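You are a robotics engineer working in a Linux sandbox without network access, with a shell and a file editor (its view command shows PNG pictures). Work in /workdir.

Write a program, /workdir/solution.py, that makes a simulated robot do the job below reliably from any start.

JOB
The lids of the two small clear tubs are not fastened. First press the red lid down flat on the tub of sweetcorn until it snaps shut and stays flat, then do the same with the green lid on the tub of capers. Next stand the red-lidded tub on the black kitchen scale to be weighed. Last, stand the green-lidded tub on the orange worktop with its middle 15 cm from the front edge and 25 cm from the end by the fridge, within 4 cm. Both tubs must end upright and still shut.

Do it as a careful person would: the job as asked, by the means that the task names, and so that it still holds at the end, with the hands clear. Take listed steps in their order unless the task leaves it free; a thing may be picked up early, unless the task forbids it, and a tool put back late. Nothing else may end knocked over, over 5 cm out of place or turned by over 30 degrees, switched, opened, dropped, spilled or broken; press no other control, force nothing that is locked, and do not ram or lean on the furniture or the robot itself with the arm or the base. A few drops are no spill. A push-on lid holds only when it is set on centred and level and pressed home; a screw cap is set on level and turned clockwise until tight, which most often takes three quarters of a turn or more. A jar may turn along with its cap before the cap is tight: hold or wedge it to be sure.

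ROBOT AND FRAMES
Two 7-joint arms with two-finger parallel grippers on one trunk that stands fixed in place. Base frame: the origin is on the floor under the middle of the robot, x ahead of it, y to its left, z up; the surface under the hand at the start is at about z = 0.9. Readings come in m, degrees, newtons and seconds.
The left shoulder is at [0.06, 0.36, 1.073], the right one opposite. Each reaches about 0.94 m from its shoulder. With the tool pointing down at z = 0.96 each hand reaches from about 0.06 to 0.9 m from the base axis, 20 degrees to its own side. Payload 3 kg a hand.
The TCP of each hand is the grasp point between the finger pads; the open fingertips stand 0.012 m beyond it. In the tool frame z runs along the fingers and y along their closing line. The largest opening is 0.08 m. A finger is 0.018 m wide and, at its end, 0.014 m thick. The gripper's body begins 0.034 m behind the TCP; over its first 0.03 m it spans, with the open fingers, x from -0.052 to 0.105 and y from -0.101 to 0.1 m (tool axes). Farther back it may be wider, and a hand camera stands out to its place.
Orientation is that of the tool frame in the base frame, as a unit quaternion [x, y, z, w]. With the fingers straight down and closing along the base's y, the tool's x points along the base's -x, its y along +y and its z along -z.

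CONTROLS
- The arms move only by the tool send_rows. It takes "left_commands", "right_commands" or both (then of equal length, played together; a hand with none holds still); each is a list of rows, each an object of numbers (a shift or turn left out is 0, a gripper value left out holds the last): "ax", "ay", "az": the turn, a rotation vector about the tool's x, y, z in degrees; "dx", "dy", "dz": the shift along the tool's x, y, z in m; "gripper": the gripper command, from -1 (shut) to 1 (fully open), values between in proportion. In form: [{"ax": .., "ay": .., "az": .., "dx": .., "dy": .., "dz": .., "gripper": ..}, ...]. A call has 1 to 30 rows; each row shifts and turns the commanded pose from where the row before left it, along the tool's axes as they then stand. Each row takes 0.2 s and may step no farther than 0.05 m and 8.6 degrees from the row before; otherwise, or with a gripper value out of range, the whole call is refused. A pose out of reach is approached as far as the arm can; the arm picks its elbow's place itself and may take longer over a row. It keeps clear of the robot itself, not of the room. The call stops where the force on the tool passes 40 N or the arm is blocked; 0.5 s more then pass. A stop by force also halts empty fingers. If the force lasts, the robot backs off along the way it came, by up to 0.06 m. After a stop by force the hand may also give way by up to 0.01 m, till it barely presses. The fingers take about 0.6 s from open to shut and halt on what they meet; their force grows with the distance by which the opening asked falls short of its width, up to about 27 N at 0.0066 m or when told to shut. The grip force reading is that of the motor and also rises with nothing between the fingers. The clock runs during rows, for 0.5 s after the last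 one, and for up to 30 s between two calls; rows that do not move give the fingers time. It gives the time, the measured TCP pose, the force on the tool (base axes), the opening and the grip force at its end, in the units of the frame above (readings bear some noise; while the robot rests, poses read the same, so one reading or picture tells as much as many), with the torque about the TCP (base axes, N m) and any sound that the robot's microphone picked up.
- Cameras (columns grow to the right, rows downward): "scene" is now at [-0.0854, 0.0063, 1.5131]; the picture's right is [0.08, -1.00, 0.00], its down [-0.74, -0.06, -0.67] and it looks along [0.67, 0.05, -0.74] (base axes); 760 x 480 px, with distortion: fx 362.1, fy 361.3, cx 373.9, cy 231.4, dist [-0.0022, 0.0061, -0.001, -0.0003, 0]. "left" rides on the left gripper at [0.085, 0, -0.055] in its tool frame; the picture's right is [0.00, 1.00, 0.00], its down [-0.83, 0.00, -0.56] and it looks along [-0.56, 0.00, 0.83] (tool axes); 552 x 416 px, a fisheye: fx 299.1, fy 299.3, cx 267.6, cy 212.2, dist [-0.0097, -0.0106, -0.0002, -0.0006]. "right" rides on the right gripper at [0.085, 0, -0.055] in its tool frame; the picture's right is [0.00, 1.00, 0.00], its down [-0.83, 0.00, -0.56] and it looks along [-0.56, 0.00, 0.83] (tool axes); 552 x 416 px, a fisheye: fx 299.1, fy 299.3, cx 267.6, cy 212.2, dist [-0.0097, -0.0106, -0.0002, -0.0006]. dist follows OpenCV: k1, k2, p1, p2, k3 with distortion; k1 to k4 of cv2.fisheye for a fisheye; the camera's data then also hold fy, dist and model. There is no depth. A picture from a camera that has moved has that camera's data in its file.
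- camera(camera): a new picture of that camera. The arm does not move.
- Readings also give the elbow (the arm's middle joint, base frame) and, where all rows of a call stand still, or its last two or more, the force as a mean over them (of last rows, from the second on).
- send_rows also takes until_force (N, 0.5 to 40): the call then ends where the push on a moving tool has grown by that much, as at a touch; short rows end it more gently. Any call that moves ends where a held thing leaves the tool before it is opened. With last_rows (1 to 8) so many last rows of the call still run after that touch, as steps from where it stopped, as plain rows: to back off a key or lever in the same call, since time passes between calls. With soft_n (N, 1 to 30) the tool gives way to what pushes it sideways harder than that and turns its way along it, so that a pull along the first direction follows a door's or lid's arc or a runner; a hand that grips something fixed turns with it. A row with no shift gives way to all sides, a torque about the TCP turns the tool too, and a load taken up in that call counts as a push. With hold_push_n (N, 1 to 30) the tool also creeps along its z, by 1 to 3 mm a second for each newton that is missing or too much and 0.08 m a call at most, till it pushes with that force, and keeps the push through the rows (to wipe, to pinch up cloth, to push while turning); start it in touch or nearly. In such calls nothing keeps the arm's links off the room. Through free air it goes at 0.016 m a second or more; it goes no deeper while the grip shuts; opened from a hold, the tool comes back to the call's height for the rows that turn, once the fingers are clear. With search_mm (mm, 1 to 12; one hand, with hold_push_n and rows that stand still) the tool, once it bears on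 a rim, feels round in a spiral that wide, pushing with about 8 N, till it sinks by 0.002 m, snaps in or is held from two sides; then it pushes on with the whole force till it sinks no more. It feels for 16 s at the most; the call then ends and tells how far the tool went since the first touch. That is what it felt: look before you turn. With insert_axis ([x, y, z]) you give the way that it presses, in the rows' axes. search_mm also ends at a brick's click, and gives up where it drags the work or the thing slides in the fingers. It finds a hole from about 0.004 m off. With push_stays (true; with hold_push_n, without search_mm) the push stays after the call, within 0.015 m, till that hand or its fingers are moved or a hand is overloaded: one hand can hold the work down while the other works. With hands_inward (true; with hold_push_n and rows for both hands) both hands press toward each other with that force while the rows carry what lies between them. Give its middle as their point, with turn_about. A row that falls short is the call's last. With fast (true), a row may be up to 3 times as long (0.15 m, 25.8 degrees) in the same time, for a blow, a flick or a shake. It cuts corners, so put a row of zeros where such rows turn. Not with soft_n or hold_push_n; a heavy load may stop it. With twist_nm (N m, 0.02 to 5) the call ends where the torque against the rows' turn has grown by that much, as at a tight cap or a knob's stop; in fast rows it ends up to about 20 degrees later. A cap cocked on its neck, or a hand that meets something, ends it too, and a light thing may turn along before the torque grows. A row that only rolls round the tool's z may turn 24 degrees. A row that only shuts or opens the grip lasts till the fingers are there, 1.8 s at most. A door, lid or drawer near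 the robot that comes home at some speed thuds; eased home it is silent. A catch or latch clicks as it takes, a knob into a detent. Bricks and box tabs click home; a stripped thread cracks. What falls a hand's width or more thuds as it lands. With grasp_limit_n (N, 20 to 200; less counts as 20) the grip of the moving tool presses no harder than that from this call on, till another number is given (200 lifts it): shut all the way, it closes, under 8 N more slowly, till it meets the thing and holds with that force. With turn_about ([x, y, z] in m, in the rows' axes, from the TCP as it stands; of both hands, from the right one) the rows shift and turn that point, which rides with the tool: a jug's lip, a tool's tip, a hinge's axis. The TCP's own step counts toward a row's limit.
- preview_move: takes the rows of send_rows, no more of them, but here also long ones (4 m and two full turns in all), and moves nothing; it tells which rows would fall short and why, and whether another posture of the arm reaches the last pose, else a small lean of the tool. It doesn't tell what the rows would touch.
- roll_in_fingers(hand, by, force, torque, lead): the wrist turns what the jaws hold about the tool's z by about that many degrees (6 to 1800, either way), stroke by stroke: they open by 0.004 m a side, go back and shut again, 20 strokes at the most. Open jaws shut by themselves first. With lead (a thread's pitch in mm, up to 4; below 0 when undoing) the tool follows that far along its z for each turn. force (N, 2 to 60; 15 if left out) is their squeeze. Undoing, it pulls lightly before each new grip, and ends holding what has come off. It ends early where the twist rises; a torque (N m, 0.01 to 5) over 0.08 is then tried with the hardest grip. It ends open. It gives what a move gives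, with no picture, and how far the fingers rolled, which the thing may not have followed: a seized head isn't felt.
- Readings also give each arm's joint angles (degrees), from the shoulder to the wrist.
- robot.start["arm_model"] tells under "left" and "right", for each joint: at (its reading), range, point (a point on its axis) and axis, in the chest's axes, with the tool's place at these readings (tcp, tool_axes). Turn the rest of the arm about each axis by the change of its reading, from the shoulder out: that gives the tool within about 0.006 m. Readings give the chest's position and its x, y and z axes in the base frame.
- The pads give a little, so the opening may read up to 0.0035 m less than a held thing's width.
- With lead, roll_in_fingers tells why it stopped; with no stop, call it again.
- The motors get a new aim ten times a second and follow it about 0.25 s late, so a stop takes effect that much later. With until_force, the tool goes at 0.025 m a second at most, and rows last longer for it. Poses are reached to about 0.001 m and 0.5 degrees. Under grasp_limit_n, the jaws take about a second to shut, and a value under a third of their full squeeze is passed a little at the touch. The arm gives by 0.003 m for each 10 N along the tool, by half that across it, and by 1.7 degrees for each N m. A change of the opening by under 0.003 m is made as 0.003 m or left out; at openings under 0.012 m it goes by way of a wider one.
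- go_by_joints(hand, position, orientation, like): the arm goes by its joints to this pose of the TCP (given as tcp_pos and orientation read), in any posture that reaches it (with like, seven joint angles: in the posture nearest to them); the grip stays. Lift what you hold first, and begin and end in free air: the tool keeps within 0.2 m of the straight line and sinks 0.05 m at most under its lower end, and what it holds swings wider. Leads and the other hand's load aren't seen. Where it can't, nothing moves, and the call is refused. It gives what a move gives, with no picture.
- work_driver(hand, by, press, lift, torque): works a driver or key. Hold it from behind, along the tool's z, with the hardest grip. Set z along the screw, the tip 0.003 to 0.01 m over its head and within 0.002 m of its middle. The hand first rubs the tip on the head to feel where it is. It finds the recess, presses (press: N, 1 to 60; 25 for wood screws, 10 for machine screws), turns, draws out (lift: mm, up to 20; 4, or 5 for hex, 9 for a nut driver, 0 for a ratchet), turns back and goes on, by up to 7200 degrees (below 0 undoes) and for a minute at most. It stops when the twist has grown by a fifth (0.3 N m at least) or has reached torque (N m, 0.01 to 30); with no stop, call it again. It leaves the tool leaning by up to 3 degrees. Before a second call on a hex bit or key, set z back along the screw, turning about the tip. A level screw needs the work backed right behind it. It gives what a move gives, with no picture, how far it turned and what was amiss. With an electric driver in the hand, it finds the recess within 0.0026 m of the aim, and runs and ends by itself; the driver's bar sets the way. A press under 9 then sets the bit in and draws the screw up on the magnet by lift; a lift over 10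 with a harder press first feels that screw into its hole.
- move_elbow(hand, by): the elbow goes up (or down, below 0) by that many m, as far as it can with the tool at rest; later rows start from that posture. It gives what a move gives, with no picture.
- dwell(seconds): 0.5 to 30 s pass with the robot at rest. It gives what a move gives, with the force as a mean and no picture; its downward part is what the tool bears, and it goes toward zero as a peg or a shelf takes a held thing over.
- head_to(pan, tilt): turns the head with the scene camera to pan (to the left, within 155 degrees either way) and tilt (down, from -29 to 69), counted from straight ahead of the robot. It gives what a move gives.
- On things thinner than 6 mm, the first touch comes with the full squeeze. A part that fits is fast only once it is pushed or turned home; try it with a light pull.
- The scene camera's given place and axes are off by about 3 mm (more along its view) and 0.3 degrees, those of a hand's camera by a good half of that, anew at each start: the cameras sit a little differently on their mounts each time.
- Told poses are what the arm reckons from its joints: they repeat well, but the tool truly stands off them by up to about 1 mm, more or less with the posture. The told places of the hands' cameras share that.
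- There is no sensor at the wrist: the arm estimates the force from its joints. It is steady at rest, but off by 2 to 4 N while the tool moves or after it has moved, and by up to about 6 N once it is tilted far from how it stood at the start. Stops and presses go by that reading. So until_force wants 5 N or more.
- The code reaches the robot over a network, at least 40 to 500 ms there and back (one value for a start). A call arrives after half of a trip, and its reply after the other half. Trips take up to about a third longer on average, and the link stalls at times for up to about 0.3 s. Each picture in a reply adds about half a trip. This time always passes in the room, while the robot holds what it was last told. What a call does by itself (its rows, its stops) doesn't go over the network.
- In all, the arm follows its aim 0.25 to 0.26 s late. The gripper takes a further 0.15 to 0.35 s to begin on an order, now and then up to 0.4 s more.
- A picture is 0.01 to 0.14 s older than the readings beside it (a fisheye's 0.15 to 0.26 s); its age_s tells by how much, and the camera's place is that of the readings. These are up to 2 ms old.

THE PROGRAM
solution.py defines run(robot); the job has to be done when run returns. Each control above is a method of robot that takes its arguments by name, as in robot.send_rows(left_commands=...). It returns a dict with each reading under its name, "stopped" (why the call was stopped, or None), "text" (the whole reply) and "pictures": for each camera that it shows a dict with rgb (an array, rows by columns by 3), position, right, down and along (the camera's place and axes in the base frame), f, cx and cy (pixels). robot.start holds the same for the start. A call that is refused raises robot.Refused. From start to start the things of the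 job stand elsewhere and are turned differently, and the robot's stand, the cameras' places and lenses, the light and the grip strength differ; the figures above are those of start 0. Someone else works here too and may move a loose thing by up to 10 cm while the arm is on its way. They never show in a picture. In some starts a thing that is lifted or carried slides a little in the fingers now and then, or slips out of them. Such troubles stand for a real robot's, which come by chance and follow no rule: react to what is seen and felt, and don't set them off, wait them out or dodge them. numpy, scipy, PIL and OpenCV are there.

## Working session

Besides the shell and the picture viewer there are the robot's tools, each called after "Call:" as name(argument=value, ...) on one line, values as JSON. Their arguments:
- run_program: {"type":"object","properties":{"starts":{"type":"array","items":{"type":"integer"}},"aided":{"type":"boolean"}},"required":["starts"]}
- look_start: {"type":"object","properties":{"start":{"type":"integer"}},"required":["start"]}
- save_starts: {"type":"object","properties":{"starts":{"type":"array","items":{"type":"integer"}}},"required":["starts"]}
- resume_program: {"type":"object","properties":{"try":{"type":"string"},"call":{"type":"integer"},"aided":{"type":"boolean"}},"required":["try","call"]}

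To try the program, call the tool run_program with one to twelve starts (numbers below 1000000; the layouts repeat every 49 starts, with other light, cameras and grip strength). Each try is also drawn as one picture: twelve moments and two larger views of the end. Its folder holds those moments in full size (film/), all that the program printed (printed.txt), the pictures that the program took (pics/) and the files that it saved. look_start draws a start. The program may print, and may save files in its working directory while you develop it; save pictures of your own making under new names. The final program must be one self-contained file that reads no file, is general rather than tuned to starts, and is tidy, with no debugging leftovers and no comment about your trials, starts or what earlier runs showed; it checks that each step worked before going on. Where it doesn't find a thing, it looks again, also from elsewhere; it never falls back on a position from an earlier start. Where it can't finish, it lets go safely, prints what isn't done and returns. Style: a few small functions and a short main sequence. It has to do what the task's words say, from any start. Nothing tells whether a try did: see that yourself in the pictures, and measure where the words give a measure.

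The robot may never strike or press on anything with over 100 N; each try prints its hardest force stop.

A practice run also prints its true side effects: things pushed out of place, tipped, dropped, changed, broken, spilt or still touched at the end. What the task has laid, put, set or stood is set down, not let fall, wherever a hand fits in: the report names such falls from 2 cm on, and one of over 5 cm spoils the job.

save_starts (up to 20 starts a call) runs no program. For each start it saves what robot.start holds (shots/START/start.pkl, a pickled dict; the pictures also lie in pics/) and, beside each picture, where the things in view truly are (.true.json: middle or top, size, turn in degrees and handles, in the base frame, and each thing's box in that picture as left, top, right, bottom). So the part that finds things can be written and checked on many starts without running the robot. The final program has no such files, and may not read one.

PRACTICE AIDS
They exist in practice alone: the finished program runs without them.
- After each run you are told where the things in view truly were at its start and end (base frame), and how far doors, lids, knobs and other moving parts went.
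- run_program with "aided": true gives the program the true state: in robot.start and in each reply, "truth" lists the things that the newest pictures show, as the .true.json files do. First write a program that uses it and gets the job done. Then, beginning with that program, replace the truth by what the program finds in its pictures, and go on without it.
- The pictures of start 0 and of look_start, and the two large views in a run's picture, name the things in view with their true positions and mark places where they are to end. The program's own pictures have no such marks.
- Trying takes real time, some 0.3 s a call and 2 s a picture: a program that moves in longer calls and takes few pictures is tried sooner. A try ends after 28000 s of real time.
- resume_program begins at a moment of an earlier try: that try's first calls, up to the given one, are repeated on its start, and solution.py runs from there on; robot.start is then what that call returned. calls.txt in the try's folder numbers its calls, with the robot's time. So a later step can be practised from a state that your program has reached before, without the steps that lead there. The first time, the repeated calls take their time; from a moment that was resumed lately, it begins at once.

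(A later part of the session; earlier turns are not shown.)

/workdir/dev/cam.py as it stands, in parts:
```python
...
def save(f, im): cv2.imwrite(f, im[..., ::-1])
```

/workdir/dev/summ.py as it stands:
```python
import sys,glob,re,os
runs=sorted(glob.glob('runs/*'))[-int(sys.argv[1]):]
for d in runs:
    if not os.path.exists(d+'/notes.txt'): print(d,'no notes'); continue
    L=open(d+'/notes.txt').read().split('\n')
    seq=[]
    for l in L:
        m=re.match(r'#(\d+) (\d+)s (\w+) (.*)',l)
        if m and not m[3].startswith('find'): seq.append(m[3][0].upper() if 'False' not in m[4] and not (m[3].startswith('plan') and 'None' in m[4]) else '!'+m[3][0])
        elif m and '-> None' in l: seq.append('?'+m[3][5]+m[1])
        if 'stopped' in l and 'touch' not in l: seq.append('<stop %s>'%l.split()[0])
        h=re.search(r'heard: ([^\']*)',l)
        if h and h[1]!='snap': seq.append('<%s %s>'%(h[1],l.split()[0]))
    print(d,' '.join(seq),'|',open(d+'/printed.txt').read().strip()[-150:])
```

Call:
run_program(starts=[51,54,57,60,63,66], aided=true)

```text
start 51: the program ran to its end; ended at 268 s after 165 calls; force stops 0; side effects: none; picture: runs/019_start51/film.png
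truly, at the start (base frame, m): sweetcorn tub middle [0.602, 0.096, 0.922], turned -169.0 degrees; capers tub middle [0.596, -0.123, 0.922], turned -161.0 degrees; kitchen scale pan top [0.868, 0.04, 0.918], turned -90.0 degrees; left end of the worktop top [0.86, 0.22, 0.9], turned -90.0 degrees; lid middle [0.589, -0.123, 0.952], turned -160.0 degrees; gherkin piece middle [0.784, -0.287, 0.931], turned 54.0 degrees; lid middle [0.595, 0.097, 0.952], turned -168.0 degrees; gherkin piece middle [0.779, -0.309, 0.929], turned -108.0 degrees; gherkin piece middle [0.768, -0.321, 0.922], turned -56.0 degrees; gherkin piece middle [0.789, -0.3, 0.928], turned -69.0 degrees; gherkin piece middle [0.777, -0.329, 0.929], turned -19.0 degrees; gherkin piece middle [0.797, -0.288, 0.93], turned 23.0 degrees; gherkin bowl middle [0.785, -0.307, 0.92], turned -90.0 degrees; gherkin piece middle [0.795, -0.319, 0.926], turned -119.0 degrees; gherkin piece middle [0.805, -0.306, 0.931], turned -159.0 degrees; gherkin piece middle [0.804, -0.319, 0.932], turned -114.0 degrees
truly, at the end (base frame, m): sweetcorn tub middle [0.863, 0.042, 0.94], turned 158.0 degrees; capers tub middle [0.6, 0.298, 0.922], turned 173.0 degrees; kitchen scale pan top [0.868, 0.04, 0.918], turned -90.0 degrees; left end of the worktop top [0.86, 0.22, 0.9], turned -90.0 degrees; lid middle [0.6, 0.298, 0.943], turned 173.0 degrees; anchovy fillet middle [0.765, -0.391, 0.912], turned -91.0 degrees; gherkin piece middle [0.768, -0.321, 0.922], turned -56.0 degrees; gherkin piece middle [0.777, -0.329, 0.929], turned -19.0 degrees; anchovy fillet middle [0.774, -0.374, 0.914], turned -90.0 degrees; gherkin piece middle [0.779, -0.309, 0.929], turned -108.0 degrees; olive middle [0.779, -0.491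, 0.927], turned -82.0 degrees; anchovy dish middle [0.779, -0.385, 0.911], turned -90.0 degrees; anchovy fillet middle [0.779, -0.391, 0.912], turned -93.0 degrees; olive middle [0.789, -0.472, 0.926], turned -11.0 degrees; anchovy fillet middle [0.783, -0.382, 0.913], turned -88.0 degrees; anchovy fillet middle [0.784, -0.394, 0.914], turned -90.0 degrees
truly, parts that move: kitchen scale tare button slides from 0 (shut) to 2 (open) mm: -0 at the start, -0 to -0 on the way, -0 at the end; top left unit drawer slides from 0 (shut) to 475 (open) mm: 0 at the start, 0 to 0 on the way, 0 at the end; toaster browning dial turns from 0 (shut) to 250 (open) degrees: 100 at the start, 100 to 100 on the way, 100 at the end; second left unit drawer slides from 0 (shut) to 475 (open) mm: 0 at the start, 0 to 0 on the way, 0 at the end; dial turns from 0 (shut) to 355 (open) degrees: 0 at the start, 0 to 0 on the way, 0 at the end; toaster lever slides from 0 (shut) to 76 (open) mm: -0 at the start, -0 to -0 on the way, -0 at the end
Done.

start 54: the program ran to its end; ended at 275 s after 172 calls; force stops 0; side effects: none; picture: runs/019_start54/film.png
truly, at the start (base frame, m): sweetcorn tub middle [0.566, 0.085, 0.922], turned -168.0 degrees; capers tub middle [0.544, -0.112, 0.922], turned -174.0 degrees; kitchen scale pan top [0.818, 0.04, 0.918], turned -90.0 degrees; left end of the worktop top [0.81, 0.22, 0.9], turned -90.0 degrees; lid middle [0.537, -0.11, 0.952], turned -173.0 degrees; lid middle [0.559, 0.086, 0.952], turned -167.0 degrees; kitchen scale tare button middle [0.714, -0.015, 0.919], slid to -0.0 (shut 0.0, open 0.002); slice of bread middle [0.759, 0.259, 0.913]; teaspoon middle [0.74, -0.095, 0.907], turned -2.0 degrees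; gherkin piece middle [0.734, -0.287, 0.931], turned 54.0 degrees; side plate middle [0.76, 0.26, 0.91], turned -90.0 degrees; gherkin piece middle [0.729, -0.309, 0.929], turned -108.0 degrees; gherkin piece middle [0.747, -0.288, 0.93], turned 23.0 degrees; gherkin piece middle [0.718, -0.321, 0.922], turned -56.0 degrees; gherkin bowl middle [0.735, -0.307, 0.92], turned -90.0 degrees; gherkin piece middle [0.727, -0.329, 0.929], turned -19.0 degrees
truly, at the end (base frame, m): sweetcorn tub middle [0.812, 0.04, 0.94], turned 157.0 degrees; capers tub middle [0.55, 0.294, 0.922], turned 172.0 degrees; kitchen scale pan top [0.818, 0.04, 0.918], turned -90.0 degrees; left end of the worktop top [0.81, 0.22, 0.9], turned -90.0 degrees; lid middle [0.55, 0.294, 0.943], turned 173.0 degrees; anchovy fillet middle [0.715, -0.391, 0.912], turned -91.0 degrees; gherkin piece middle [0.718, -0.321, 0.922], turned -56.0 degrees; gherkin piece middle [0.727, -0.329, 0.929], turned -19.0 degrees; anchovy fillet middle [0.724, -0.374, 0.914], turned -90.0 degrees; gherkin piece middle [0.729, -0.309, 0.929], turned -108.0 degrees; olive middle [0.729, -0.491, 0.927], turned -82.0 degrees; anchovy dish middle [0.729, -0.385, 0.911], turned -90.0 degrees; olive middle [0.739, -0.472, 0.926], turned -11.0 degrees; anchovy fillet middle [0.729, -0.391, 0.912], turned -93.0 degrees; anchovy fillet middle [0.733, -0.382, 0.913], turned -88.0 degrees; gherkin piece middle [0.734, -0.287, 0.931], turned 54.0 degrees
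truly, parts that move: kitchen scale tare button slides from 0 (shut) to 2 (open) mm: -0 at the start, -0 to -0 on the way, -0 at the end; top left unit drawer slides from 0 (shut) to 475 (open) mm: 0 at the start, 0 to 0 on the way, 0 at the end; second left unit drawer slides from 0 (shut) to 475 (open) mm: 0 at the start, 0 to 0 on the way, 0 at the end; toaster browning dial turns from 0 (shut) to 250 (open) degrees: 100 at the start, 100 to 100 on the way, 100 at the end; dial turns from 0 (shut) to 355 (open) degrees: 0 at the start, 0 to 0 on the way, 0 at the end; toaster cancel button slides from 0 (shut) to 2 (open) mm: -0 at the start, -0 to -0 on the way, -0 at the end
Done.

start 57: the program ran to its end; ended at 336 s after 184 calls; force stops 0; side effects: none; picture: runs/019_start57/film.png
truly, at the start (base frame, m): sweetcorn tub middle [0.607, 0.134, 0.922], turned 168.0 degrees; capers tub middle [0.55, -0.087, 0.922], turned -148.0 degrees; kitchen scale pan top [0.818, 0.09, 0.918], turned -90.0 degrees; left end of the worktop top [0.81, 0.27, 0.9], turned -90.0 degrees; lid middle [0.543, -0.088, 0.952], turned -147.0 degrees; lid middle [0.601, 0.138, 0.952], turned 169.0 degrees; slice of bread middle [0.759, 0.31, 0.913]; side plate middle [0.76, 0.31, 0.91], turned -90.0 degrees; toaster browning dial middle [0.837, 0.45, 0.938], turned to 100.0 degrees (shut 0.0, open 250.0); gherkin piece middle [0.734, -0.237, 0.931], turned 54.0 degrees; gherkin piece middle [0.729, -0.259, 0.929], turned -108.0 degrees; kitchen scale tare button middle [0.714, 0.035, 0.919], slid to -0.0 (shut 0.0, open 0.002); gherkin piece middle [0.718, -0.271, 0.922], turned -56.0 degrees; toaster cancel button middle [0.84, 0.51, 0.938],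 slid to -0.0 (shut 0.0, open 0.002); gherkin piece middle [0.727, -0.279, 0.929], turned -19.0 degrees; gherkin bowl middle [0.735, -0.257, 0.92], turned -90.0 degrees
truly, at the end (base frame, m): sweetcorn tub middle [0.831, 0.095, 0.94], turned 161.0 degrees; capers tub middle [0.551, 0.353, 0.922], turned 180.0 degrees; kitchen scale pan top [0.828, 0.088, 0.918], turned -91.0 degrees; left end of the worktop top [0.81, 0.27, 0.9], turned -90.0 degrees; lid middle [0.551, 0.353, 0.943], turned 180.0 degrees; anchovy fillet middle [0.701, -0.325, 0.913], turned -97.0 degrees; olive middle [0.729, -0.441, 0.927], turned -82.0 degrees; anchovy fillet middle [0.715, -0.34, 0.912], turned -91.0 degrees; olive middle [0.739, -0.421, 0.926], turned -11.0 degrees; olive middle [0.743, -0.463, 0.931], turned 0.0 degrees; anchovy fillet middle [0.724, -0.324, 0.914], turned -90.0 degrees; olive bowl middle [0.74, -0.44, 0.92], turned -90.0 degrees; gherkin piece middle [0.727, -0.279, 0.929], turned -19.0 degrees; gherkin piece middle [0.718, -0.271, 0.922], turned -56.0 degrees; anchovy dish middle [0.729, -0.335, 0.911], turned -90.0 degrees; anchovy fillet middle [0.729, -0.341, 0.912], turned -93.0 degrees
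truly, parts that move: toaster browning dial turns from 0 (shut) to 250 (open) degrees: 100 at the start, 100 to 100 on the way, 100 at the end; kitchen scale tare button slides from 0 (shut) to 2 (open) mm: -0 at the start, -0 to -0 on the way, -0 at the end; toaster cancel button slides from 0 (shut) to 2 (open) mm: -0 at the start, -0 to -0 on the way, -0 at the end; top left unit drawer slides from 0 (shut) to 475 (open) mm: 0 at the start, 0 to 0 on the way, 0 at the end; second left unit drawer slides from 0 (shut) to 475 (open) mm: 0 at the start, 0 to 0 on the way, 0 at the end; dial turns from 0 (shut) to 355 (open) degrees: 0 at the start, 0 to 0 on the way, 0 at the end
Done.

start 60: the program ran to its end; ended at 345 s after 174 calls; force stops 0; side effects: none; picture: runs/019_start60/film.png
truly, at the start (base frame, m): sweetcorn tub middle [0.63, 0.1, 0.922], turned -90.0 degrees; capers tub middle [0.635, -0.09, 0.922], turned -6.0 degrees; kitchen scale pan top [0.868, 0.04, 0.918], turned -90.0 degrees; left end of the worktop top [0.86, 0.22, 0.9], turned -90.0 degrees; lid middle [0.641, -0.094, 0.952], turned -5.0 degrees; lid middle [0.627, 0.093, 0.952], turned -89.0 degrees; gherkin piece middle [0.784, -0.287, 0.931], turned 54.0 degrees; gherkin piece middle [0.779, -0.309, 0.929], turned -108.0 degrees; kitchen scale tare button middle [0.764, -0.015, 0.919], slid to -0.0 (shut 0.0, open 0.002); gherkin piece middle [0.797, -0.288, 0.93], turned 23.0 degrees; gherkin piece middle [0.789, -0.3, 0.928], turned -69.0 degrees; gherkin bowl middle [0.785, -0.307, 0.92], turned -90.0 degrees; teaspoon middle [0.79, -0.095, 0.907], turned -2.0 degrees; gherkin piece middle [0.795, -0.319, 0.926], turned -119.0 degrees; gherkin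 piece middle [0.804, -0.319, 0.932], turned -114.0 degrees; chilli sauce dish middle [0.842, -0.306, 0.957], turned -90.0 degrees
truly, at the end (base frame, m): sweetcorn tub middle [0.861, 0.041, 0.94], turned -22.0 degrees; capers tub middle [0.602, 0.296, 0.922], turned -7.0 degrees; kitchen scale pan top [0.868, 0.04, 0.918], turned -90.0 degrees; left end of the worktop top [0.86, 0.22, 0.9], turned -90.0 degrees; lid middle [0.602, 0.296, 0.943], turned -7.0 degrees; anchovy fillet middle [0.765, -0.391, 0.912], turned -91.0 degrees; gherkin piece middle [0.768, -0.321, 0.922], turned -56.0 degrees; gherkin piece middle [0.777, -0.329, 0.929], turned -19.0 degrees; anchovy fillet middle [0.774, -0.374, 0.914], turned -90.0 degrees; gherkin piece middle [0.779, -0.309, 0.929], turned -108.0 degrees; olive middle [0.779, -0.491, 0.927], turned -82.0 degrees; anchovy dish middle [0.779, -0.385, 0.911], turned -90.0 degrees; anchovy fillet middle [0.779, -0.391, 0.912], turned -93.0 degrees; olive middle [0.789, -0.472, 0.926], turned -11.0 degrees; anchovy fillet middle [0.783, -0.382, 0.913], turned -88.0 degrees; anchovy fillet middle [0.784, -0.394, 0.914], turned -90.0 degrees
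truly, parts that move: kitchen scale tare button slides from 0 (shut) to 2 (open) mm: -0 at the start, -0 to -0 on the way, -0 at the end; top left unit drawer slides from 0 (shut) to 475 (open) mm: 0 at the start, 0 to 0 on the way, 0 at the end; toaster browning dial turns from 0 (shut) to 250 (open) degrees: 100 at the start, 100 to 100 on the way, 100 at the end; second left unit drawer slides from 0 (shut) to 475 (open) mm: 0 at the start, 0 to 0 on the way, 0 at the end; toaster cancel button slides from 0 (shut) to 2 (open) mm: -0 at the start, -0 to -0 on the way, -0 at the end; toaster lever slides from 0 (shut) to 76 (open) mm: -0 at the start, -0 to -0 on the way, -0 at the end; dial turns from 0 (shut) to 355 (open) degrees: 0 at the start, 0 to 0 on the way, 0 at the end
Done.

start 63: the program ran to its end; ended at 127 s after 74 calls; force stops 0; side effects: none; picture: runs/019_start63/film.png
truly, at the start (base frame, m): sweetcorn tub middle [0.5, 0.162, 0.922], turned 156.0 degrees; capers tub middle [0.516, -0.042, 0.922], turned -138.0 degrees; kitchen scale pan top [0.768, 0.09, 0.918], turned -90.0 degrees; left end of the worktop top [0.76, 0.27, 0.9], turned -90.0 degrees; lid middle [0.509, -0.044, 0.952], turned -137.0 degrees; kitchen scale tare button middle [0.664, 0.035, 0.919], slid to -0.0 (shut 0.0, open 0.002); teaspoon middle [0.69, -0.045, 0.907], turned -2.0 degrees; gherkin piece middle [0.684, -0.237, 0.931], turned 54.0 degrees; gherkin piece middle [0.672, -0.244, 0.927], turned 126.0 degrees; gherkin piece middle [0.697, -0.238, 0.93], turned 23.0 degrees; gherkin piece middle [0.689, -0.25, 0.928], turned -69.0 degrees; gherkin piece middle [0.679, -0.259, 0.929], turned -108.0 degrees; gherkin piece middle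 [0.703, -0.248, 0.927], turned 21.0 degrees; chilli sauce dish middle [0.742, -0.256, 0.957], turned -90.0 degrees; gherkin piece middle [0.674, -0.259, 0.919], turned -96.0 degrees; gherkin piece middle [0.705, -0.256, 0.931], turned -159.0 degrees
truly, at the end (base frame, m): sweetcorn tub middle [0.48, 0.038, 0.922], turned 158.0 degrees; capers tub middle [0.516, -0.043, 0.922], turned -138.0 degrees; kitchen scale pan top [0.768, 0.09, 0.918], turned -90.0 degrees; left end of the worktop top [0.76, 0.27, 0.9], turned -90.0 degrees; olive middle [0.679, -0.441, 0.927], turned -82.0 degrees; olive middle [0.689, -0.422, 0.926], turned -11.0 degrees; anchovy fillet middle [0.665, -0.341, 0.912], turned -91.0 degrees; olive middle [0.692, -0.463, 0.931], turned 0.0 degrees; olive bowl middle [0.69, -0.44, 0.92], turned -90.0 degrees; anchovy fillet middle [0.674, -0.324, 0.914], turned -90.0 degrees; olive middle [0.698, -0.438, 0.921], turned -96.0 degrees; anchovy fillet middle [0.679, -0.341, 0.912], turned -93.0 degrees; anchovy dish middle [0.679, -0.335, 0.911], turned -90.0 degrees; anchovy fillet middle [0.684, -0.344, 0.914], turned -90.0 degrees; anchovy fillet middle [0.683, -0.332, 0.913], turned -88.0 degrees; anchovy fillet middle [0.686, -0.348, 0.909], turned -93.0 degrees
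truly, parts that move: kitchen scale tare button slides from 0 (shut) to 2 (open) mm: -0 at the start, -0 to -0 on the way, -0 at the end; top left unit drawer slides from 0 (shut) to 475 (open) mm: 0 at the start, 0 to 0 on the way, 0 at the end; second left unit drawer slides from 0 (shut) to 475 (open) mm: 0 at the start, 0 to 0 on the way, 0 at the end; toaster browning dial turns from 0 (shut) to 250 (open) degrees: 100 at the start, 100 to 100 on the way, 100 at the end
Stopped: the red lid does not snap shut. Not done: shutting the red lid; shutting the green lid; standing the red-lidded tub on the scale; standing the green-lidded tub on its spot; checking the tub on the scale.

start 66: the program ran to its end; ended at 309 s after 186 calls; force stops 0; side effects: none; picture: runs/019_start66/film.png
truly, at the start (base frame, m): sweetcorn tub middle [0.547, 0.044, 0.922], turned 180.0 degrees; capers tub middle [0.573, -0.183, 0.922], turned 47.0 degrees; kitchen scale pan top [0.818, -0.01, 0.918], turned -90.0 degrees; left end of the worktop top [0.81, 0.17, 0.9], turned -90.0 degrees; lid middle [0.58, -0.18, 0.952], turned 48.0 degrees; lid middle [0.54, 0.047, 0.952], turned -179.0 degrees; gherkin piece middle [0.722, -0.344, 0.927], turned 126.0 degrees; gherkin piece middle [0.734, -0.337, 0.931], turned 54.0 degrees; gherkin piece middle [0.729, -0.359, 0.929], turned -108.0 degrees; gherkin piece middle [0.739, -0.35, 0.928], turned -69.0 degrees; gherkin piece middle [0.747, -0.338, 0.93], turned 23.0 degrees; gherkin piece middle [0.727, -0.379, 0.929], turned -19.0 degrees; gherkin bowl middle [0.735, -0.357, 0.92], turned -90.0 degrees; gherkin piece middle [0.745, -0.369, 0.926], turned -119.0 degrees; gherkin piece middle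 [0.755, -0.356, 0.931], turned -159.0 degrees; gherkin piece middle [0.754, -0.368, 0.932], turned -114.0 degrees
truly, at the end (base frame, m): sweetcorn tub middle [0.807, -0.01, 0.94], turned 154.0 degrees; capers tub middle [0.551, 0.241, 0.922], turned -14.0 degrees; kitchen scale pan top [0.818, -0.01, 0.918], turned -90.0 degrees; left end of the worktop top [0.81, 0.17, 0.9], turned -90.0 degrees; lid middle [0.551, 0.241, 0.943], turned -14.0 degrees; gherkin piece middle [0.718, -0.371, 0.922], turned -56.0 degrees; gherkin piece middle [0.727, -0.379, 0.929], turned -19.0 degrees; gherkin piece middle [0.729, -0.359, 0.929], turned -108.0 degrees; anchovy fillet middle [0.715, -0.44, 0.912], turned -91.0 degrees; anchovy fillet middle [0.724, -0.424, 0.914], turned -90.0 degrees; gherkin piece middle [0.739, -0.35, 0.928], turned -69.0 degrees; gherkin bowl middle [0.735, -0.357, 0.92], turned -90.0 degrees; gherkin piece middle [0.745, -0.369, 0.926], turned -119.0 degrees; anchovy dish middle [0.729, -0.435, 0.911], turned -90.0 degrees; anchovy fillet middle [0.729, -0.441, 0.912], turned -93.0 degrees; gherkin piece middle [0.747, -0.338, 0.93], turned 23.0 degrees
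truly, parts that move: kitchen scale tare button slides from 0 (shut) to 2 (open) mm: -0 at the start, -0 to -0 on the way, -0 at the end; top left unit drawer slides from 0 (shut) to 475 (open) mm: 0 at the start, 0 to 0 on the way, 0 at the end; second left unit drawer slides from 0 (shut) to 475 (open) mm: 0 at the start, 0 to 0 on the way, 0 at the end; toaster browning dial turns from 0 (shut) to 250 (open) degrees: 100 at the start, 100 to 100 on the way, 100 at the end; toaster cancel button slides from 0 (shut) to 2 (open) mm: -0 at the start, -0 to -0 on the way, -0 at the end; dial turns from 0 (shut) to 355 (open) degrees: 0 at the start, 0 to 0 on the way, 0 at the end
Done.
```

```bash
cd /workdir && python dev/summ.py 6; grep -v find_ runs/019_start63/notes.txt | cut -c1-260 | head -70
```

```text
runs/019_start51 I N P I N N P P I !t S P T C P I !t S P T C | Done.
runs/019_start54 I N N P I N N P P I !t S P T C P I !t S P T C | Done.
runs/019_start57 I N N P I N N P P I !t S P T C P I !t S P T C | Done.
runs/019_start60 I N N P I N N P P I !t S P T C P I !t S P T C | Done.
runs/019_start63 I N N N N N N N N N N | e red lid; shutting the green lid; standing the red-lidded tub on the scale; standing the green-lidded tub on its spot; checking the tub on the scale.
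runs/019_start66 I N N P I N N P P I !t S P T C P I !t S P T C | Done.
    #1 1s l [450.3, 399.7, 1199.7] F[1, 2, 0] gap80 E[-29, 362, 1387]  :: cap [516, -42, 922] y-138 t0 | kit [768, 90, 918] y-90 t | lid [509, -44, 952] y-137 t12 | swe [500, 162, 922] y156 t0
    #2 4s r [450.0, -399.8, 1200.5] F[1, 1, 0] gap80 E[-31, -394, 1385]  :: cap [516, -42, 922] y-138 t0 | kit [768, 90, 918] y-90 t | lid [495, 167, 952] y157 t12 | swe [500, 162, 922] y156 t0
    #6 10s l [500.4, 168.3, 1066.0] F[0, 0, 0] gap80 E[73, 340, 1399]  :: cap [516, -42, 922] y-138 t0 | kit [768, 90, 918] y-90 t | lid [495, 167, 952] y157 t12 | lid [509, -44, 952] y-137 t12 | swe [500, 162, 922] y156 t0
#7 10s INJECT nudge_lid off by [64, 33, 0] (lid yaw 158)
    #8 13s l [484.9, 228.0, 1003.6] F[0, 1, -1] gap0 E[69, 347, 1399]  :: cap [516, -42, 922] y-138 t0 | kit [768, 90, 918] y-90 t | lid [495, 167, 952] y157 t12 | lid [509, -44, 952] y-137 t12 | swe [500, 162, 922] y156 t0
    #9 16s l [485.2, 229.3, 958.5] F[0, 1, 0] gap0 E[96, 342, 1397] ['stopped in row 12 (left hand): touch'] :: cap [516, -42, 922] y-138 t0 | kit [768, 90, 918] y-90 t | lid [494, 176, 959] y163 t32 | lid [509, -44, 952] y-137 t12 | swe [500, 159, 922] y155 t
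    #10 18s l [485.2, 229.6, 1020.2] F[0, 0, -2] gap0 E[61, 348, 1399]  :: cap [516, -42, 922] y-138 t0 | kit [768, 90, 918] y-90 t | lid [494, 175, 949] y160 t12 | lid [509, -44, 952] y-137 t12 | swe [500, 159, 922] y155 t0
#10 18s nudge_lid -> None 
    #11 19s l [494.4, 166.5, 1070.9] F[-2, 2, -2] gap80 E[67, 341, 1399]  :: cap [516, -42, 922] y-138 t0 | kit [768, 90, 918] y-90 t | lid [494, 175, 949] y160 t12 | lid [509, -44, 952] y-137 t12 | swe [500, 159, 922] y155 t0
    #13 21s l [516.2, 236.3, 1003.4] F[-1, 0, 0] gap0 E[96, 344, 1397]  :: cap [516, -42, 922] y-138 t0 | kit [768, 90, 918] y-90 t | lid [494, 175, 949] y160 t12 | lid [509, -44, 952] y-137 t12 | swe [500, 159, 922] y155 t0
    #14 24s l [516.8, 236.0, 948.5] F[0, 0, 1] gap0 E[129, 340, 1392]  :: cap [516, -42, 922] y-138 t0 | kit [768, 90, 918] y-90 t | lid [494, 175, 949] y160 t12 | lid [509, -44, 952] y-137 t12 | swe [500, 159, 922] y155 t0
    #15 27s l [510.1, 211.1, 947.7] F[-1, 2, -1] gap0 E[129, 336, 1391]  :: cap [516, -42, 922] y-138 t0 | kit [768, 90, 918] y-90 t | lid [495, 158, 950] y164 t10 | lid [509, -44, 952] y-137 t12 | swe [498, 153, 922] y155 t0
    #16 28s l [516.0, 236.3, 947.6] F[1, -1, 0] gap0 E[128, 340, 1392]  :: cap [516, -42, 922] y-138 t0 | kit [768, 90, 918] y-90 t | lid [495, 158, 950] y164 t10 | lid [509, -44, 952] y-137 t12 | swe [498, 153, 922] y155 t0
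    #17 30s l [516.1, 236.5, 1020.0] F[-1, 1, -1] gap0 E[88, 345, 1398]  :: cap [516, -42, 922] y-138 t0 | kit [768, 90, 918] y-90 t | lid [495, 158, 950] y164 t10 | lid [509, -44, 952] y-137 t12 | swe [498, 153, 922] y155 t0
#17 30s nudge_lid -> None 
    #18 31s l [493.8, 174.2, 1068.4] F[-1, 1, -1] gap80 E[64, 342, 1399]  :: cap [516, -42, 922] y-138 t0 | kit [768, 90, 918] y-90 t | lid [495, 158, 950] y164 t10 | lid [509, -44, 952] y-137 t12 | swe [498, 153, 922] y155 t0
    #20 33s l [512.3, 220.6, 1003.1] F[-1, 0, -1] gap0 E[97, 342, 1397]  :: cap [516, -42, 922] y-138 t0 | kit [768, 90, 918] y-90 t | lid [495, 158, 950] y164 t10 | lid [509, -44, 952] y-137 t12 | swe [498, 153, 922] y155 t0
    #21 37s l [511.8, 220.9, 947.7] F[0, -1, 2] gap0 E[128, 337, 1392]  :: cap [516, -42, 922] y-138 t0 | kit [768, 90, 918] y-90 t | lid [495, 158, 950] y164 t10 | lid [509, -44, 952] y-137 t12 | swe [498, 153, 922] y155 t0
    #22 39s l [508.8, 194.4, 948.0] F[1, 1, -2] gap0 E[131, 332, 1391]  :: cap [516, -42, 922] y-138 t0 | kit [768, 90, 918] y-90 t | lid [494, 142, 950] y164 t10 | lid [509, -44, 952] y-137 t12 | swe [495, 139, 922] y158 t0
    #23 40s l [512.9, 221.3, 948.3] F[0, -1, 0] gap0 E[128, 337, 1392]  :: cap [516, -42, 922] y-138 t0 | kit [768, 90, 918] y-90 t | lid [494, 142, 950] y164 t10 | lid [509, -44, 952] y-137 t12 | swe [495, 139, 922] y158 t0
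    #24 42s l [512.3, 221.6, 1019.6] F[0, -1, 0] gap0 E[88, 343, 1398]  :: cap [516, -42, 922] y-138 t0 | kit [768, 90, 918] y-90 t | lid [494, 142, 950] y164 t10 | lid [509, -44, 952] y-137 t12 | swe [495, 139, 922] y158 t0
#24 42s nudge_lid -> None 
    #25 43s l [495.3, 157.8, 1068.7] F[0, 2, -2] gap80 E[72, 339, 1399]  :: cap [516, -42, 922] y-138 t0 | kit [768, 90, 918] y-90 t | lid [494, 142, 950] y164 t10 | lid [509, -44, 952] y-137 t12 | swe [495, 139, 922] y158 t0
    #27 46s l [510.3, 205.2, 1003.3] F[-2, 1, 0] gap0 E[97, 340, 1397]  :: cap [516, -42, 922] y-138 t0 | kit [768, 90, 918] y-90 t | lid [494, 142, 950] y164 t10 | lid [509, -44, 952] y-137 t12 | swe [495, 139, 922] y158 t0
    #28 49s l [512.0, 205.2, 948.2] F[-1, 0, 1] gap0 E[131, 334, 1391]  :: cap [516, -42, 922] y-138 t0 | kit [768, 90, 918] y-90 t | lid [494, 142, 950] y164 t10 | lid [509, -44, 952] y-137 t12 | swe [495, 139, 922] y158 t0
    #29 52s l [507.7, 179.7, 948.3] F[-2, 2, -2] gap0 E[134, 330, 1390]  :: cap [516, -42, 922] y-138 t0 | kit [768, 90, 918] y-90 t | lid [492, 128, 950] y163 t10 | lid [509, -44, 952] y-137 t12 | swe [493, 124, 922] y158 t0
    #30 52s l [510.8, 205.3, 948.0] F[-1, -1, 1] gap0 E[130, 334, 1391]  :: cap [516, -42, 922] y-138 t0 | kit [768, 90, 918] y-90 t | lid [492, 128, 950] y163 t10 | lid [509, -44, 952] y-137 t12 | swe [493, 124, 922] y158 t0
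    #31 54s l [510.6, 205.4, 1019.1] F[-1, 0, -1] gap0 E[90, 341, 1398]  :: cap [516, -42, 922] y-138 t0 | kit [768, 90, 918] y-90 t | lid [492, 128, 950] y163 t10 | lid [509, -44, 952] y-137 t12 | swe [493, 124, 922] y158 t0
#31 54s nudge_lid -> None 
    #32 55s l [493.2, 141.3, 1069.6] F[0, 2, -1] gap80 E[74, 336, 1398]  :: cap [516, -42, 922] y-138 t0 | kit [768, 90, 918] y-90 t | lid [492, 128, 950] y163 t10 | lid [509, -44, 952] y-137 t12 | swe [493, 124, 922] y158 t0
    #34 58s l [509.9, 191.2, 1002.7] F[-1, -1, 0] gap0 E[102, 337, 1396]  :: cap [516, -42, 922] y-138 t0 | kit [768, 90, 918] y-90 t | lid [492, 128, 950] y163 t10 | lid [509, -44, 952] y-137 t12 | swe [493, 124, 922] y158 t0
    #35 61s l [510.6, 190.1, 947.6] F[-1, 0, 1] gap0 E[134, 331, 1390]  :: cap [516, -42, 922] y-138 t0 | kit [768, 90, 918] y-90 t | lid [492, 128, 950] y163 t10 | lid [509, -44, 952] y-137 t12 | swe [493, 124, 922] y158 t0
    #36 63s l [506.5, 164.7, 947.9] F[0, 0, -1] gap0 E[136, 327, 1389]  :: cap [516, -42, 922] y-138 t0 | kit [768, 90, 918] y-90 t | lid [490, 113, 950] y163 t10 | lid [509, -44, 952] y-137 t12 | swe [491, 110, 922] y158 t0
    #37 64s l [510.2, 190.2, 948.0] F[0, 0, 0] gap0 E[133, 332, 1390]  :: cap [516, -42, 922] y-138 t0 | kit [768, 90, 918] y-90 t | lid [490, 113, 950] y163 t10 | lid [509, -44, 952] y-137 t12 | swe [491, 110, 922] y158 t0
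    #38 66s l [510.4, 190.5, 1020.2] F[-1, 1, 0] gap0 E[93, 339, 1397]  :: cap [516, -42, 922] y-138 t0 | kit [768, 90, 918] y-90 t | lid [490, 113, 950] y163 t10 | lid [509, -44, 952] y-137 t12 | swe [491, 110, 922] y158 t0
#38 66s nudge_lid -> None 
    #39 67s l [491.6, 127.5, 1068.5] F[-1, 1, 0] gap80 E[79, 334, 1398]  :: cap [516, -42, 922] y-138 t0 | kit [768, 90, 918] y-90 t | lid [490, 113, 950] y163 t10 | lid [509, -44, 952] y-137 t12 | swe [491, 110, 922] y158 t0
    #41 69s l [507.6, 175.4, 1002.7] F[-2, 0, 0] gap0 E[104, 335, 1396]  :: cap [516, -42, 922] y-138 t0 | kit [768, 90, 918] y-90 t | lid [490, 113, 950] y163 t10 | lid [509, -44, 952] y-137 t12 | swe [491, 110, 922] y158 t0
    #42 72s l [508.3, 175.3, 947.5] F[2, 0, 0] gap0 E[136, 329, 1389]  :: cap [516, -42, 922] y-138 t0 | kit [768, 90, 918] y-90 t | lid [490, 113, 950] y163 t10 | lid [509, -44, 952] y-137 t12 | swe [491, 110, 922] y158 t0
    #43 75s l [504.2, 150.5, 948.7] F[1, 2, -1] gap0 E[138, 324, 1388]  :: cap [516, -42, 922] y-138 t0 | kit [768, 90, 918] y-90 t | lid [488, 99, 950] y163 t10 | lid [509, -44, 952] y-137 t12 | swe [489, 95, 922] y158 t0
    #44 76s l [509.0, 175.9, 947.7] F[0, -1, -1] gap0 E[135, 329, 1389]  :: cap [516, -42, 922] y-138 t0 | kit [768, 90, 918] y-90 t | lid [488, 99, 950] y163 t10 | lid [509, -44, 952] y-137 t12 | swe [489, 95, 922] y158 t0
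    #45 77s l [508.6, 175.9, 1019.7] F[0, 0, -1] gap0 E[96, 336, 1397]  :: cap [516, -42, 922] y-138 t0 | kit [768, 90, 918] y-90 t | lid [488, 99, 950] y163 t10 | lid [509, -44, 952] y-137 t12 | swe [489, 95, 922] y158 t0
#45 77s nudge_lid -> None 
    #46 79s l [489.8, 112.3, 1069.0] F[0, 0, -1] gap80 E[83, 331, 1397]  :: cap [516, -42, 922] y-138 t0 | kit [768, 90, 918] y-90 t | lid [488, 99, 950] y163 t10 | lid [509, -44, 952] y-137 t12 | swe [489, 95, 922] y158 t0
    #48 81s l [506.7, 161.3, 1002.7] F[-1, 1, 0] gap0 E[108, 332, 1395]  :: cap [516, -42, 922] y-138 t0 | kit [768, 90, 918] y-90 t | lid [488, 99, 950] y163 t10 | lid [509, -44, 952] y-137 t12 | swe [489, 95, 922] y158 t0
    #49 84s l [507.0, 161.4, 947.7] F[-1, 0, 0] gap0 E[138, 326, 1388]  :: cap [516, -42, 922] y-138 t0 | kit [768, 90, 918] y-90 t | lid [488, 99, 950] y163 t10 | lid [509, -44, 952] y-137 t12 | swe [489, 95, 922] y158 t0
    #50 87s l [501.5, 135.7, 948.3] F[0, 1, 0] gap0 E[141, 321, 1387]  :: cap [516, -42, 922] y-138 t0 | kit [768, 90, 918] y-90 t | lid [486, 84, 950] y163 t10 | lid [509, -44, 952] y-137 t12 | swe [487, 80, 922] y158 t0
    #51 88s l [506.4, 162.0, 947.1] F[-1, 0, 1] gap0 E[138, 326, 1388]  :: cap [516, -42, 922] y-138 t0 | kit [768, 90, 918] y-90 t | lid [486, 84, 950] y163 t10 | lid [509, -44, 952] y-137 t12 | swe [487, 80, 922] y158 t0
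    #52 89s l [506.1, 162.2, 1020.7] F[-1, 0, -2] gap0 E[98, 334, 1396]  :: cap [516, -42, 922] y-138 t0 | kit [768, 90, 918] y-90 t | lid [486, 84, 950] y163 t10 | lid [509, -44, 952] y-137 t12 | swe [487, 80, 922] y158 t0
#52 89s nudge_lid -> None 
    #53 90s l [487.2, 98.1, 1067.6] F[-1, 1, 0] gap80 E[88, 328, 1397]  :: cap [516, -42, 922] y-138 t0 | kit [768, 90, 918] y-90 t | lid [486, 84, 950] y163 t10 | lid [509, -44, 952] y-137 t12 | swe [487, 80, 922] y158 t0
    #55 93s l [504.7, 146.3, 1003.0] F[0, 1, 0] gap0 E[110, 329, 1394]  :: cap [516, -42, 922] y-138 t0 | kit [768, 90, 918] y-90 t | lid [486, 84, 950] y163 t10 | lid [509, -44, 952] y-137 t12 | swe [487, 80, 922] y158 t0
    #56 96s l [505.3, 145.7, 948.0] F[0, 0, 1] gap0 E[141, 323, 1387]  :: cap [516, -42, 922] y-138 t0 | kit [768, 90, 918] y-90 t | lid [486, 84, 950] y163 t10 | lid [509, -44, 952] y-137 t12 | swe [487, 80, 922] y158 t0
    #57 99s l [499.5, 121.3, 947.8] F[0, 2, 2] gap0 E[144, 318, 1386]  :: cap [516, -42, 922] y-138 t0 | kit [768, 90, 918] y-90 t | lid [484, 69, 950] y163 t10 | lid [509, -44, 952] y-137 t12 | swe [485, 66, 922] y158 t0
    #58 100s l [505.1, 145.3, 948.6] F[0, 1, -1] gap0 E[140, 323, 1387]  :: cap [516, -42, 922] y-138 t0 | kit [768, 90, 918] y-90 t | lid [484, 69, 950] y163 t10 | lid [509, -44, 952] y-137 t12 | swe [485, 66, 922] y158 t0
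    #59 101s l [505.2, 146.3, 1019.8] F[0, 0, -2] gap0 E[102, 331, 1396]  :: cap [516, -42, 922] y-138 t0 | kit [768, 90, 918] y-90 t | lid [484, 69, 950] y163 t10 | lid [509, -44, 952] y-137 t12 | swe [485, 66, 922] y158 t0
#59 101s nudge_lid -> None 
    #60 102s l [485.1, 82.1, 1068.5] F[0, 1, -2] gap80 E[92, 325, 1396]  :: cap [516, -42, 922] y-138 t0 | kit [768, 90, 918] y-90 t | lid [484, 69, 950] y163 t10 | lid [509, -44, 952] y-137 t12 | swe [485, 66, 922] y158 t0
    #62 105s l [502.5, 131.1, 1002.6] F[0, 0, 0] gap0 E[115, 326, 1393]  :: cap [516, -42, 922] y-138 t0 | kit [768, 90, 918] y-90 t | lid [484, 69, 950] y163 t10 | lid [509, -44, 952] y-137 t12 | swe [485, 66, 922] y158 t0
    #63 108s l [504.0, 131.8, 947.5] F[-1, 2, 0] gap0 E[145, 320, 1386]  :: cap [516, -42, 922] y-138 t0 | kit [768, 90, 918] y-90 t | lid [484, 69, 950] y163 t10 | lid [509, -44, 952] y-137 t12 | swe [485, 66, 922] y158 t0
    #64 111s l [498.8, 106.1, 948.4] F[-1, 1, 1] gap0 E[149, 314, 1384]  :: cap [516, -42, 922] y-138 t0 | kit [768, 90, 918] y-90 t | lid [481, 55, 949] y163 t9 | lid [509, -44, 952] y-137 t12 | swe [483, 51, 922] y158 t0
    #65 112s l [503.4, 131.1, 947.5] F[-1, -1, 1] gap0 E[144, 320, 1386]  :: cap [516, -42, 922] y-138 t0 | kit [768, 90, 918] y-90 t | lid [481, 55, 949] y163 t9 | lid [509, -44, 952] y-137 t12 | swe [483, 51, 922] y158 t0
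    #66 113s l [503.1, 131.3, 1020.6] F[0, 1, -1] gap0 E[106, 328, 1395]  :: cap [516, -42, 922] y-138 t0 | kit [768, 90, 918] y-90 t | lid [481, 55, 949] y163 t9 | lid [509, -44, 952] y-137 t12 | swe [483, 51, 922] y158 t0
#66 113s nudge_lid -> None 
    #67 114s l [484.2, 68.2, 1067.7] F[0, 1, -2] gap80 E[100, 322, 1395]  :: cap [516, -42, 922] y-138 t0 | kit [768, 90, 918] y-90 t | lid [481, 55, 949] y163 t9 | lid [509, -44, 952] y-137 t12 | swe [483, 51, 922] y158 t0
    #69 116s l [499.4, 116.4, 1002.2] F[0, 3, 1] gap0 E[116, 324, 1393]  :: cap [516, -42, 922] y-138 t0 | kit [768, 90, 918] y-90 t | lid [481, 55, 949] y163 t9 | lid [509, -44, 952] y-137 t12 | swe [483, 51, 922] y158 t0
    #70 119s l [499.9, 117.0, 949.1] F[-2, 0, 2] gap0 E[145, 317, 1385]  :: cap [516, -42, 922] y-138 t0 | kit [768, 90, 918] y-90 t | lid [481, 55, 949] y163 t9 | lid [509, -44, 952] y-137 t12 | swe [483, 51, 922] y158 t0
    #71 122s l [495.9, 92.4, 947.8] F[0, 3, -1] gap0 E[153, 311, 1382]  :: cap [516, -43, 922] y-138 t0 | kit [768, 90, 918] y-90 t | lid [479, 41, 949] y163 t9 | lid [510, -50, 949] y-138 t8 | swe [480, 38, 922] y158 t0
    #72 123s l [499.3, 116.0, 948.0] F[-1, 0, -1] gap0 E[145, 317, 1385]  :: cap [516, -43, 922] y-138 t0 | kit [768, 90, 918] y-90 t | lid [479, 41, 949] y163 t9 | lid [509, -50, 949] y-138 t8 | swe [480, 38, 922] y158 t0
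    #73 124s l [500.1, 116.9, 1020.2] F[0, 0, 0] gap0 E[108, 326, 1394]  :: cap [516, -43, 922] y-138 t0 | kit [768, 90, 918] y-90 t | lid [479, 41, 949] y163 t9 | lid [509, -50, 949] y-138 t8 | swe [480, 38, 922] y158 t0
```

View /workdir/runs/019_start63/film.png

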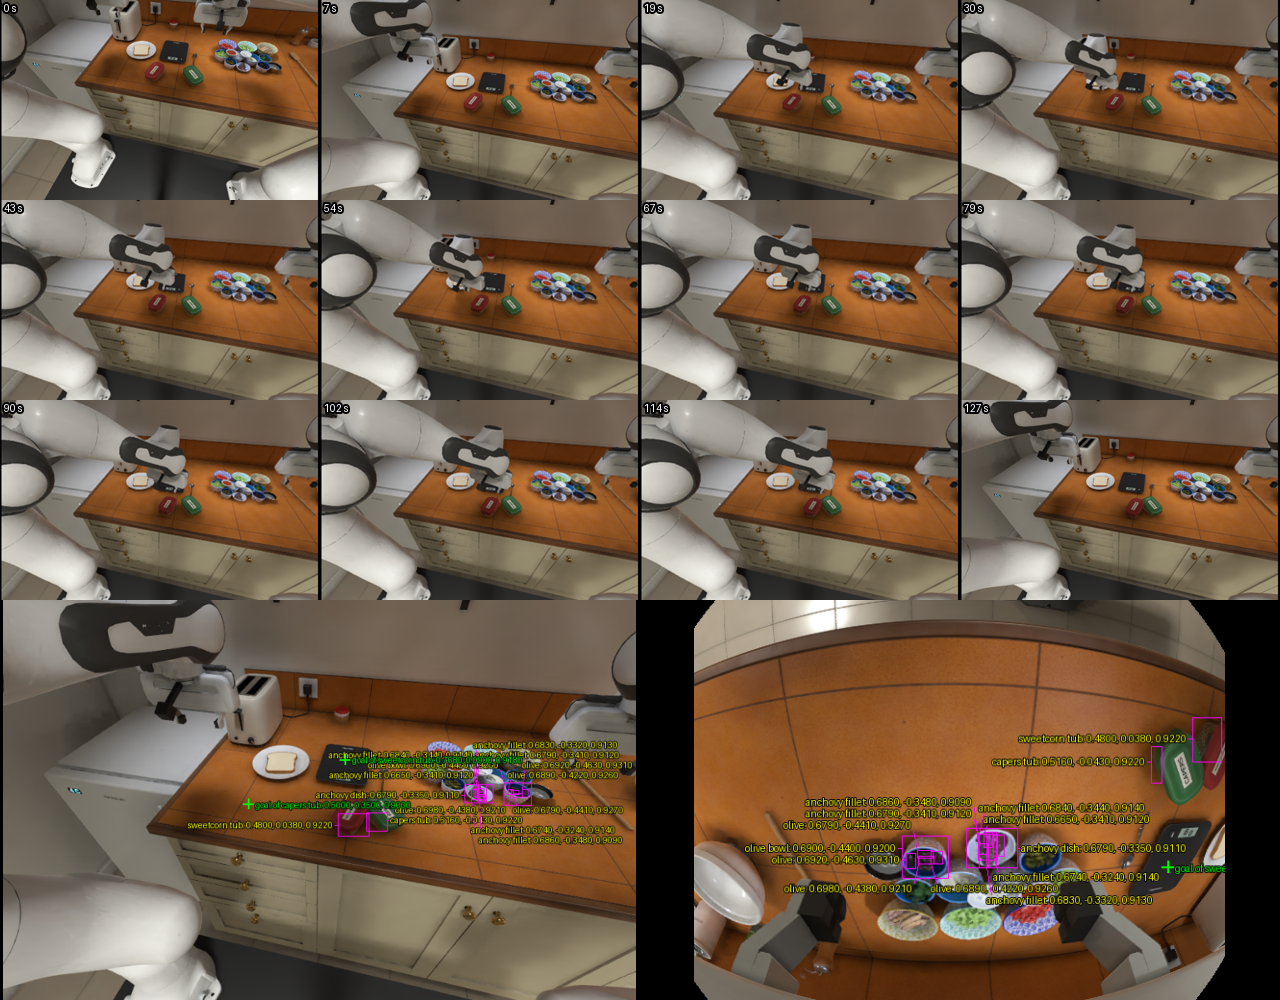

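```bash
cd /workdir && grep find_lid runs/019_start63/notes.txt | cut -c1-200 | head -8; ls runs/019_start63/pics | head -20; cat dev/rel.py; python - <<'P'
import pickle,json
L=pickle.load(open('runs/019_start63/log.pkl','rb'))
from PIL import Image
import numpy as np
ims=[]
for n,c,o in L[1:4]:
    ims.append(o['pictures'][c]['rgb'])
    print(n,c,[t for t in o['truth'] if t['name'] in('lid','sweetcorn tub')])
Image.fromarray(np.hstack([i[100:380,120:440] for i in ims])).resize((1920,560)).save('dev/m.png')
P
```

```text
#5 7s find_lid red -> Lid[501, 167, 946] y160.3 t11.8 d107 m0.93 ::cap [516, -42, 922] y-138 t0 | kit [768, 90, 918] y-90 t | lid [495, 167, 952] y157 t12 | swe [500, 162, 922] y156 t0
#5 7s find_lid red -> Lid[483, 162, 964] y164.4 t11.6 d87 m1.42 ::cap [516, -42, 922] y-138 t0 | kit [768, 90, 918] y-90 t | lid [495, 167, 952] y157 t12 | swe [500, 162, 922] y156 t0
#7 10s find_lid red -> Lid[494, 166, 951] y157.7 t12.3 d119 m0.43 ::cap [516, -42, 922] y-138 t0 | kit [768, 90, 918] y-90 t | lid [495, 167, 952] y157 t12 | lid [509, -44, 952] y-137 t12 | swe [500, 
#12 19s find_lid red -> Lid[494, 174, 948] y159.8 t11.5 d94 m0.41 ::cap [516, -42, 922] y-138 t0 | kit [768, 90, 918] y-90 t | lid [494, 175, 949] y160 t12 | lid [509, -44, 952] y-137 t12 | swe [500, 
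#19 31s find_lid red -> Lid[495, 157, 949] y164.5 t10.0 d94 m0.37 ::cap [516, -42, 922] y-138 t0 | kit [768, 90, 918] y-90 t | lid [495, 158, 950] y164 t10 | lid [509, -44, 952] y-137 t12 | swe [498, 
#26 43s find_lid red -> Lid[493, 142, 949] y164.0 t9.6 d96 m0.33 ::cap [516, -42, 922] y-138 t0 | kit [768, 90, 918] y-90 t | lid [494, 142, 950] y164 t10 | lid [509, -44, 952] y-137 t12 | swe [495, 1
#33 55s find_lid red -> Lid[491, 127, 949] y163.2 t9.8 d96 m0.31 ::cap [516, -42, 922] y-138 t0 | kit [768, 90, 918] y-90 t | lid [492, 128, 950] y163 t10 | lid [509, -44, 952] y-137 t12 | swe [493, 1
#40 67s find_lid red -> Lid[489, 112, 948] y163.2 t9.8 d96 m0.36 ::cap [516, -42, 922] y-138 t0 | kit [768, 90, 918] y-90 t | lid [490, 113, 950] y163 t10 | lid [509, -44, 952] y-137 t12 | swe [491, 1
000_left.json
000_left.png
000_right.json
000_right.png
000_scene.json
000_scene.png
006_scene.json
006_scene.png
008_left.json
008_left.png
015_left.json
015_left.png
024_left.json
024_left.png
033_left.json
033_left.png
042_left.json
042_left.png
051_left.json
051_left.png
import sys,re,numpy as np
for d in sys.argv[1:]:
    print(d)
    n=0
    for l in open(d+'/notes.txt'):
        if 'INJECT' in l or re.match(r'#\d+ \d+s (press|slide|take|carry)',l): print('   ',l.strip()[:90]); continue
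        m=re.match(r'#(\d+) \d+s find_lid (\w+) -> Lid\[(.*?)\] y(\S+) t(\S+) d(\S+) m(\S+) ::(.*)',l)
        if not m or m[3].endswith(('946','964')) and float(m[7])>0.7: continue
        T=[(x[0],np.array(eval(x[1])),float(x[2]),x[3]) for x in re.findall(r'(\w+) (\[.*?\]) y(\S+) t(\d*)',m[8])]
        p=np.array(eval(m[3])); lids=[t for t in T if t[0]=='lid']; tubs=[t for t in T if t[0]==('swe' if m[2]=='red' else 'cap')]
        if not lids or not tubs: continue
        lid=min(lids,key=lambda t:np.linalg.norm(t[1]-p)); tub=tubs[0]
        a=np.radians(tub[2]); R=np.array([[np.cos(a),np.sin(a)],[-np.sin(a),np.cos(a)]])
        w=lambda x:(x+180)%360-180
        print(f"  #{m[1]} {m[2]} off {np.round(R@(lid[1]-tub[1])[:2]).astype(int).tolist()} z{lid[1][2]} twist {w(lid[2]-tub[2]):.0f} tilt {lid[3]} (tub {tub[1].tolist()} t{tub[3]}) | seen t{m[5]} down {w(float(m[6])-tub[2]):.0f} z{p[2]}")
7 left [{'name': 'sweetcorn tub', 'centre': [0.5, 0.162, 0.922], 'size': [0.107, 0.072, 0.045], 'yaw': 156.0, 'tilt': 0, 'foot_top_z': [0.9, 0.945]}, {'name': 'lid', 'centre': [0.495, 0.167, 0.952], 'size': [0.115, 0.08, 0.017], 'yaw': 157.0, 'tilt': 12, 'foot_top_z': [0.929, 0.975]}, {'name': 'lid', 'centre': [0.509, -0.044, 0.952], 'size': [0.115, 0.08, 0.017], 'yaw': -137.0, 'tilt': 12, 'foot_top_z': [0.929, 0.975]}]
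12 left [{'name': 'sweetcorn tub', 'centre': [0.5, 0.159, 0.922], 'size': [0.107, 0.072, 0.045], 'yaw': 155.0, 'tilt': 0, 'foot_top_z': [0.9, 0.945]}, {'name': 'lid', 'centre': [0.494, 0.175, 0.949], 'size': [0.115, 0.08, 0.017], 'yaw': 160.0, 'tilt': 12, 'foot_top_z': [0.928, 0.97]}, {'name': 'lid', 'centre': [0.509, -0.044, 0.952], 'size': [0.115, 0.08, 0.017], 'yaw': -137.0, 'tilt': 12, 'foot_top_z': [0.929, 0.975]}]
19 left [{'name': 'sweetcorn tub', 'centre': [0.498, 0.153, 0.922], 'size': [0.107, 0.072, 0.045], 'yaw': 155.0, 'tilt': 0, 'foot_top_z': [0.9, 0.945]}, {'name': 'lid', 'centre': [0.495, 0.158, 0.95], 'size': [0.115, 0.08, 0.017], 'yaw': 164.0, 'tilt': 10, 'foot_top_z': [0.931, 0.968]}, {'name': 'lid', 'centre': [0.509, -0.044, 0.952], 'size': [0.115, 0.08, 0.017], 'yaw': -137.0, 'tilt': 12, 'foot_top_z': [0.929, 0.975]}]
```

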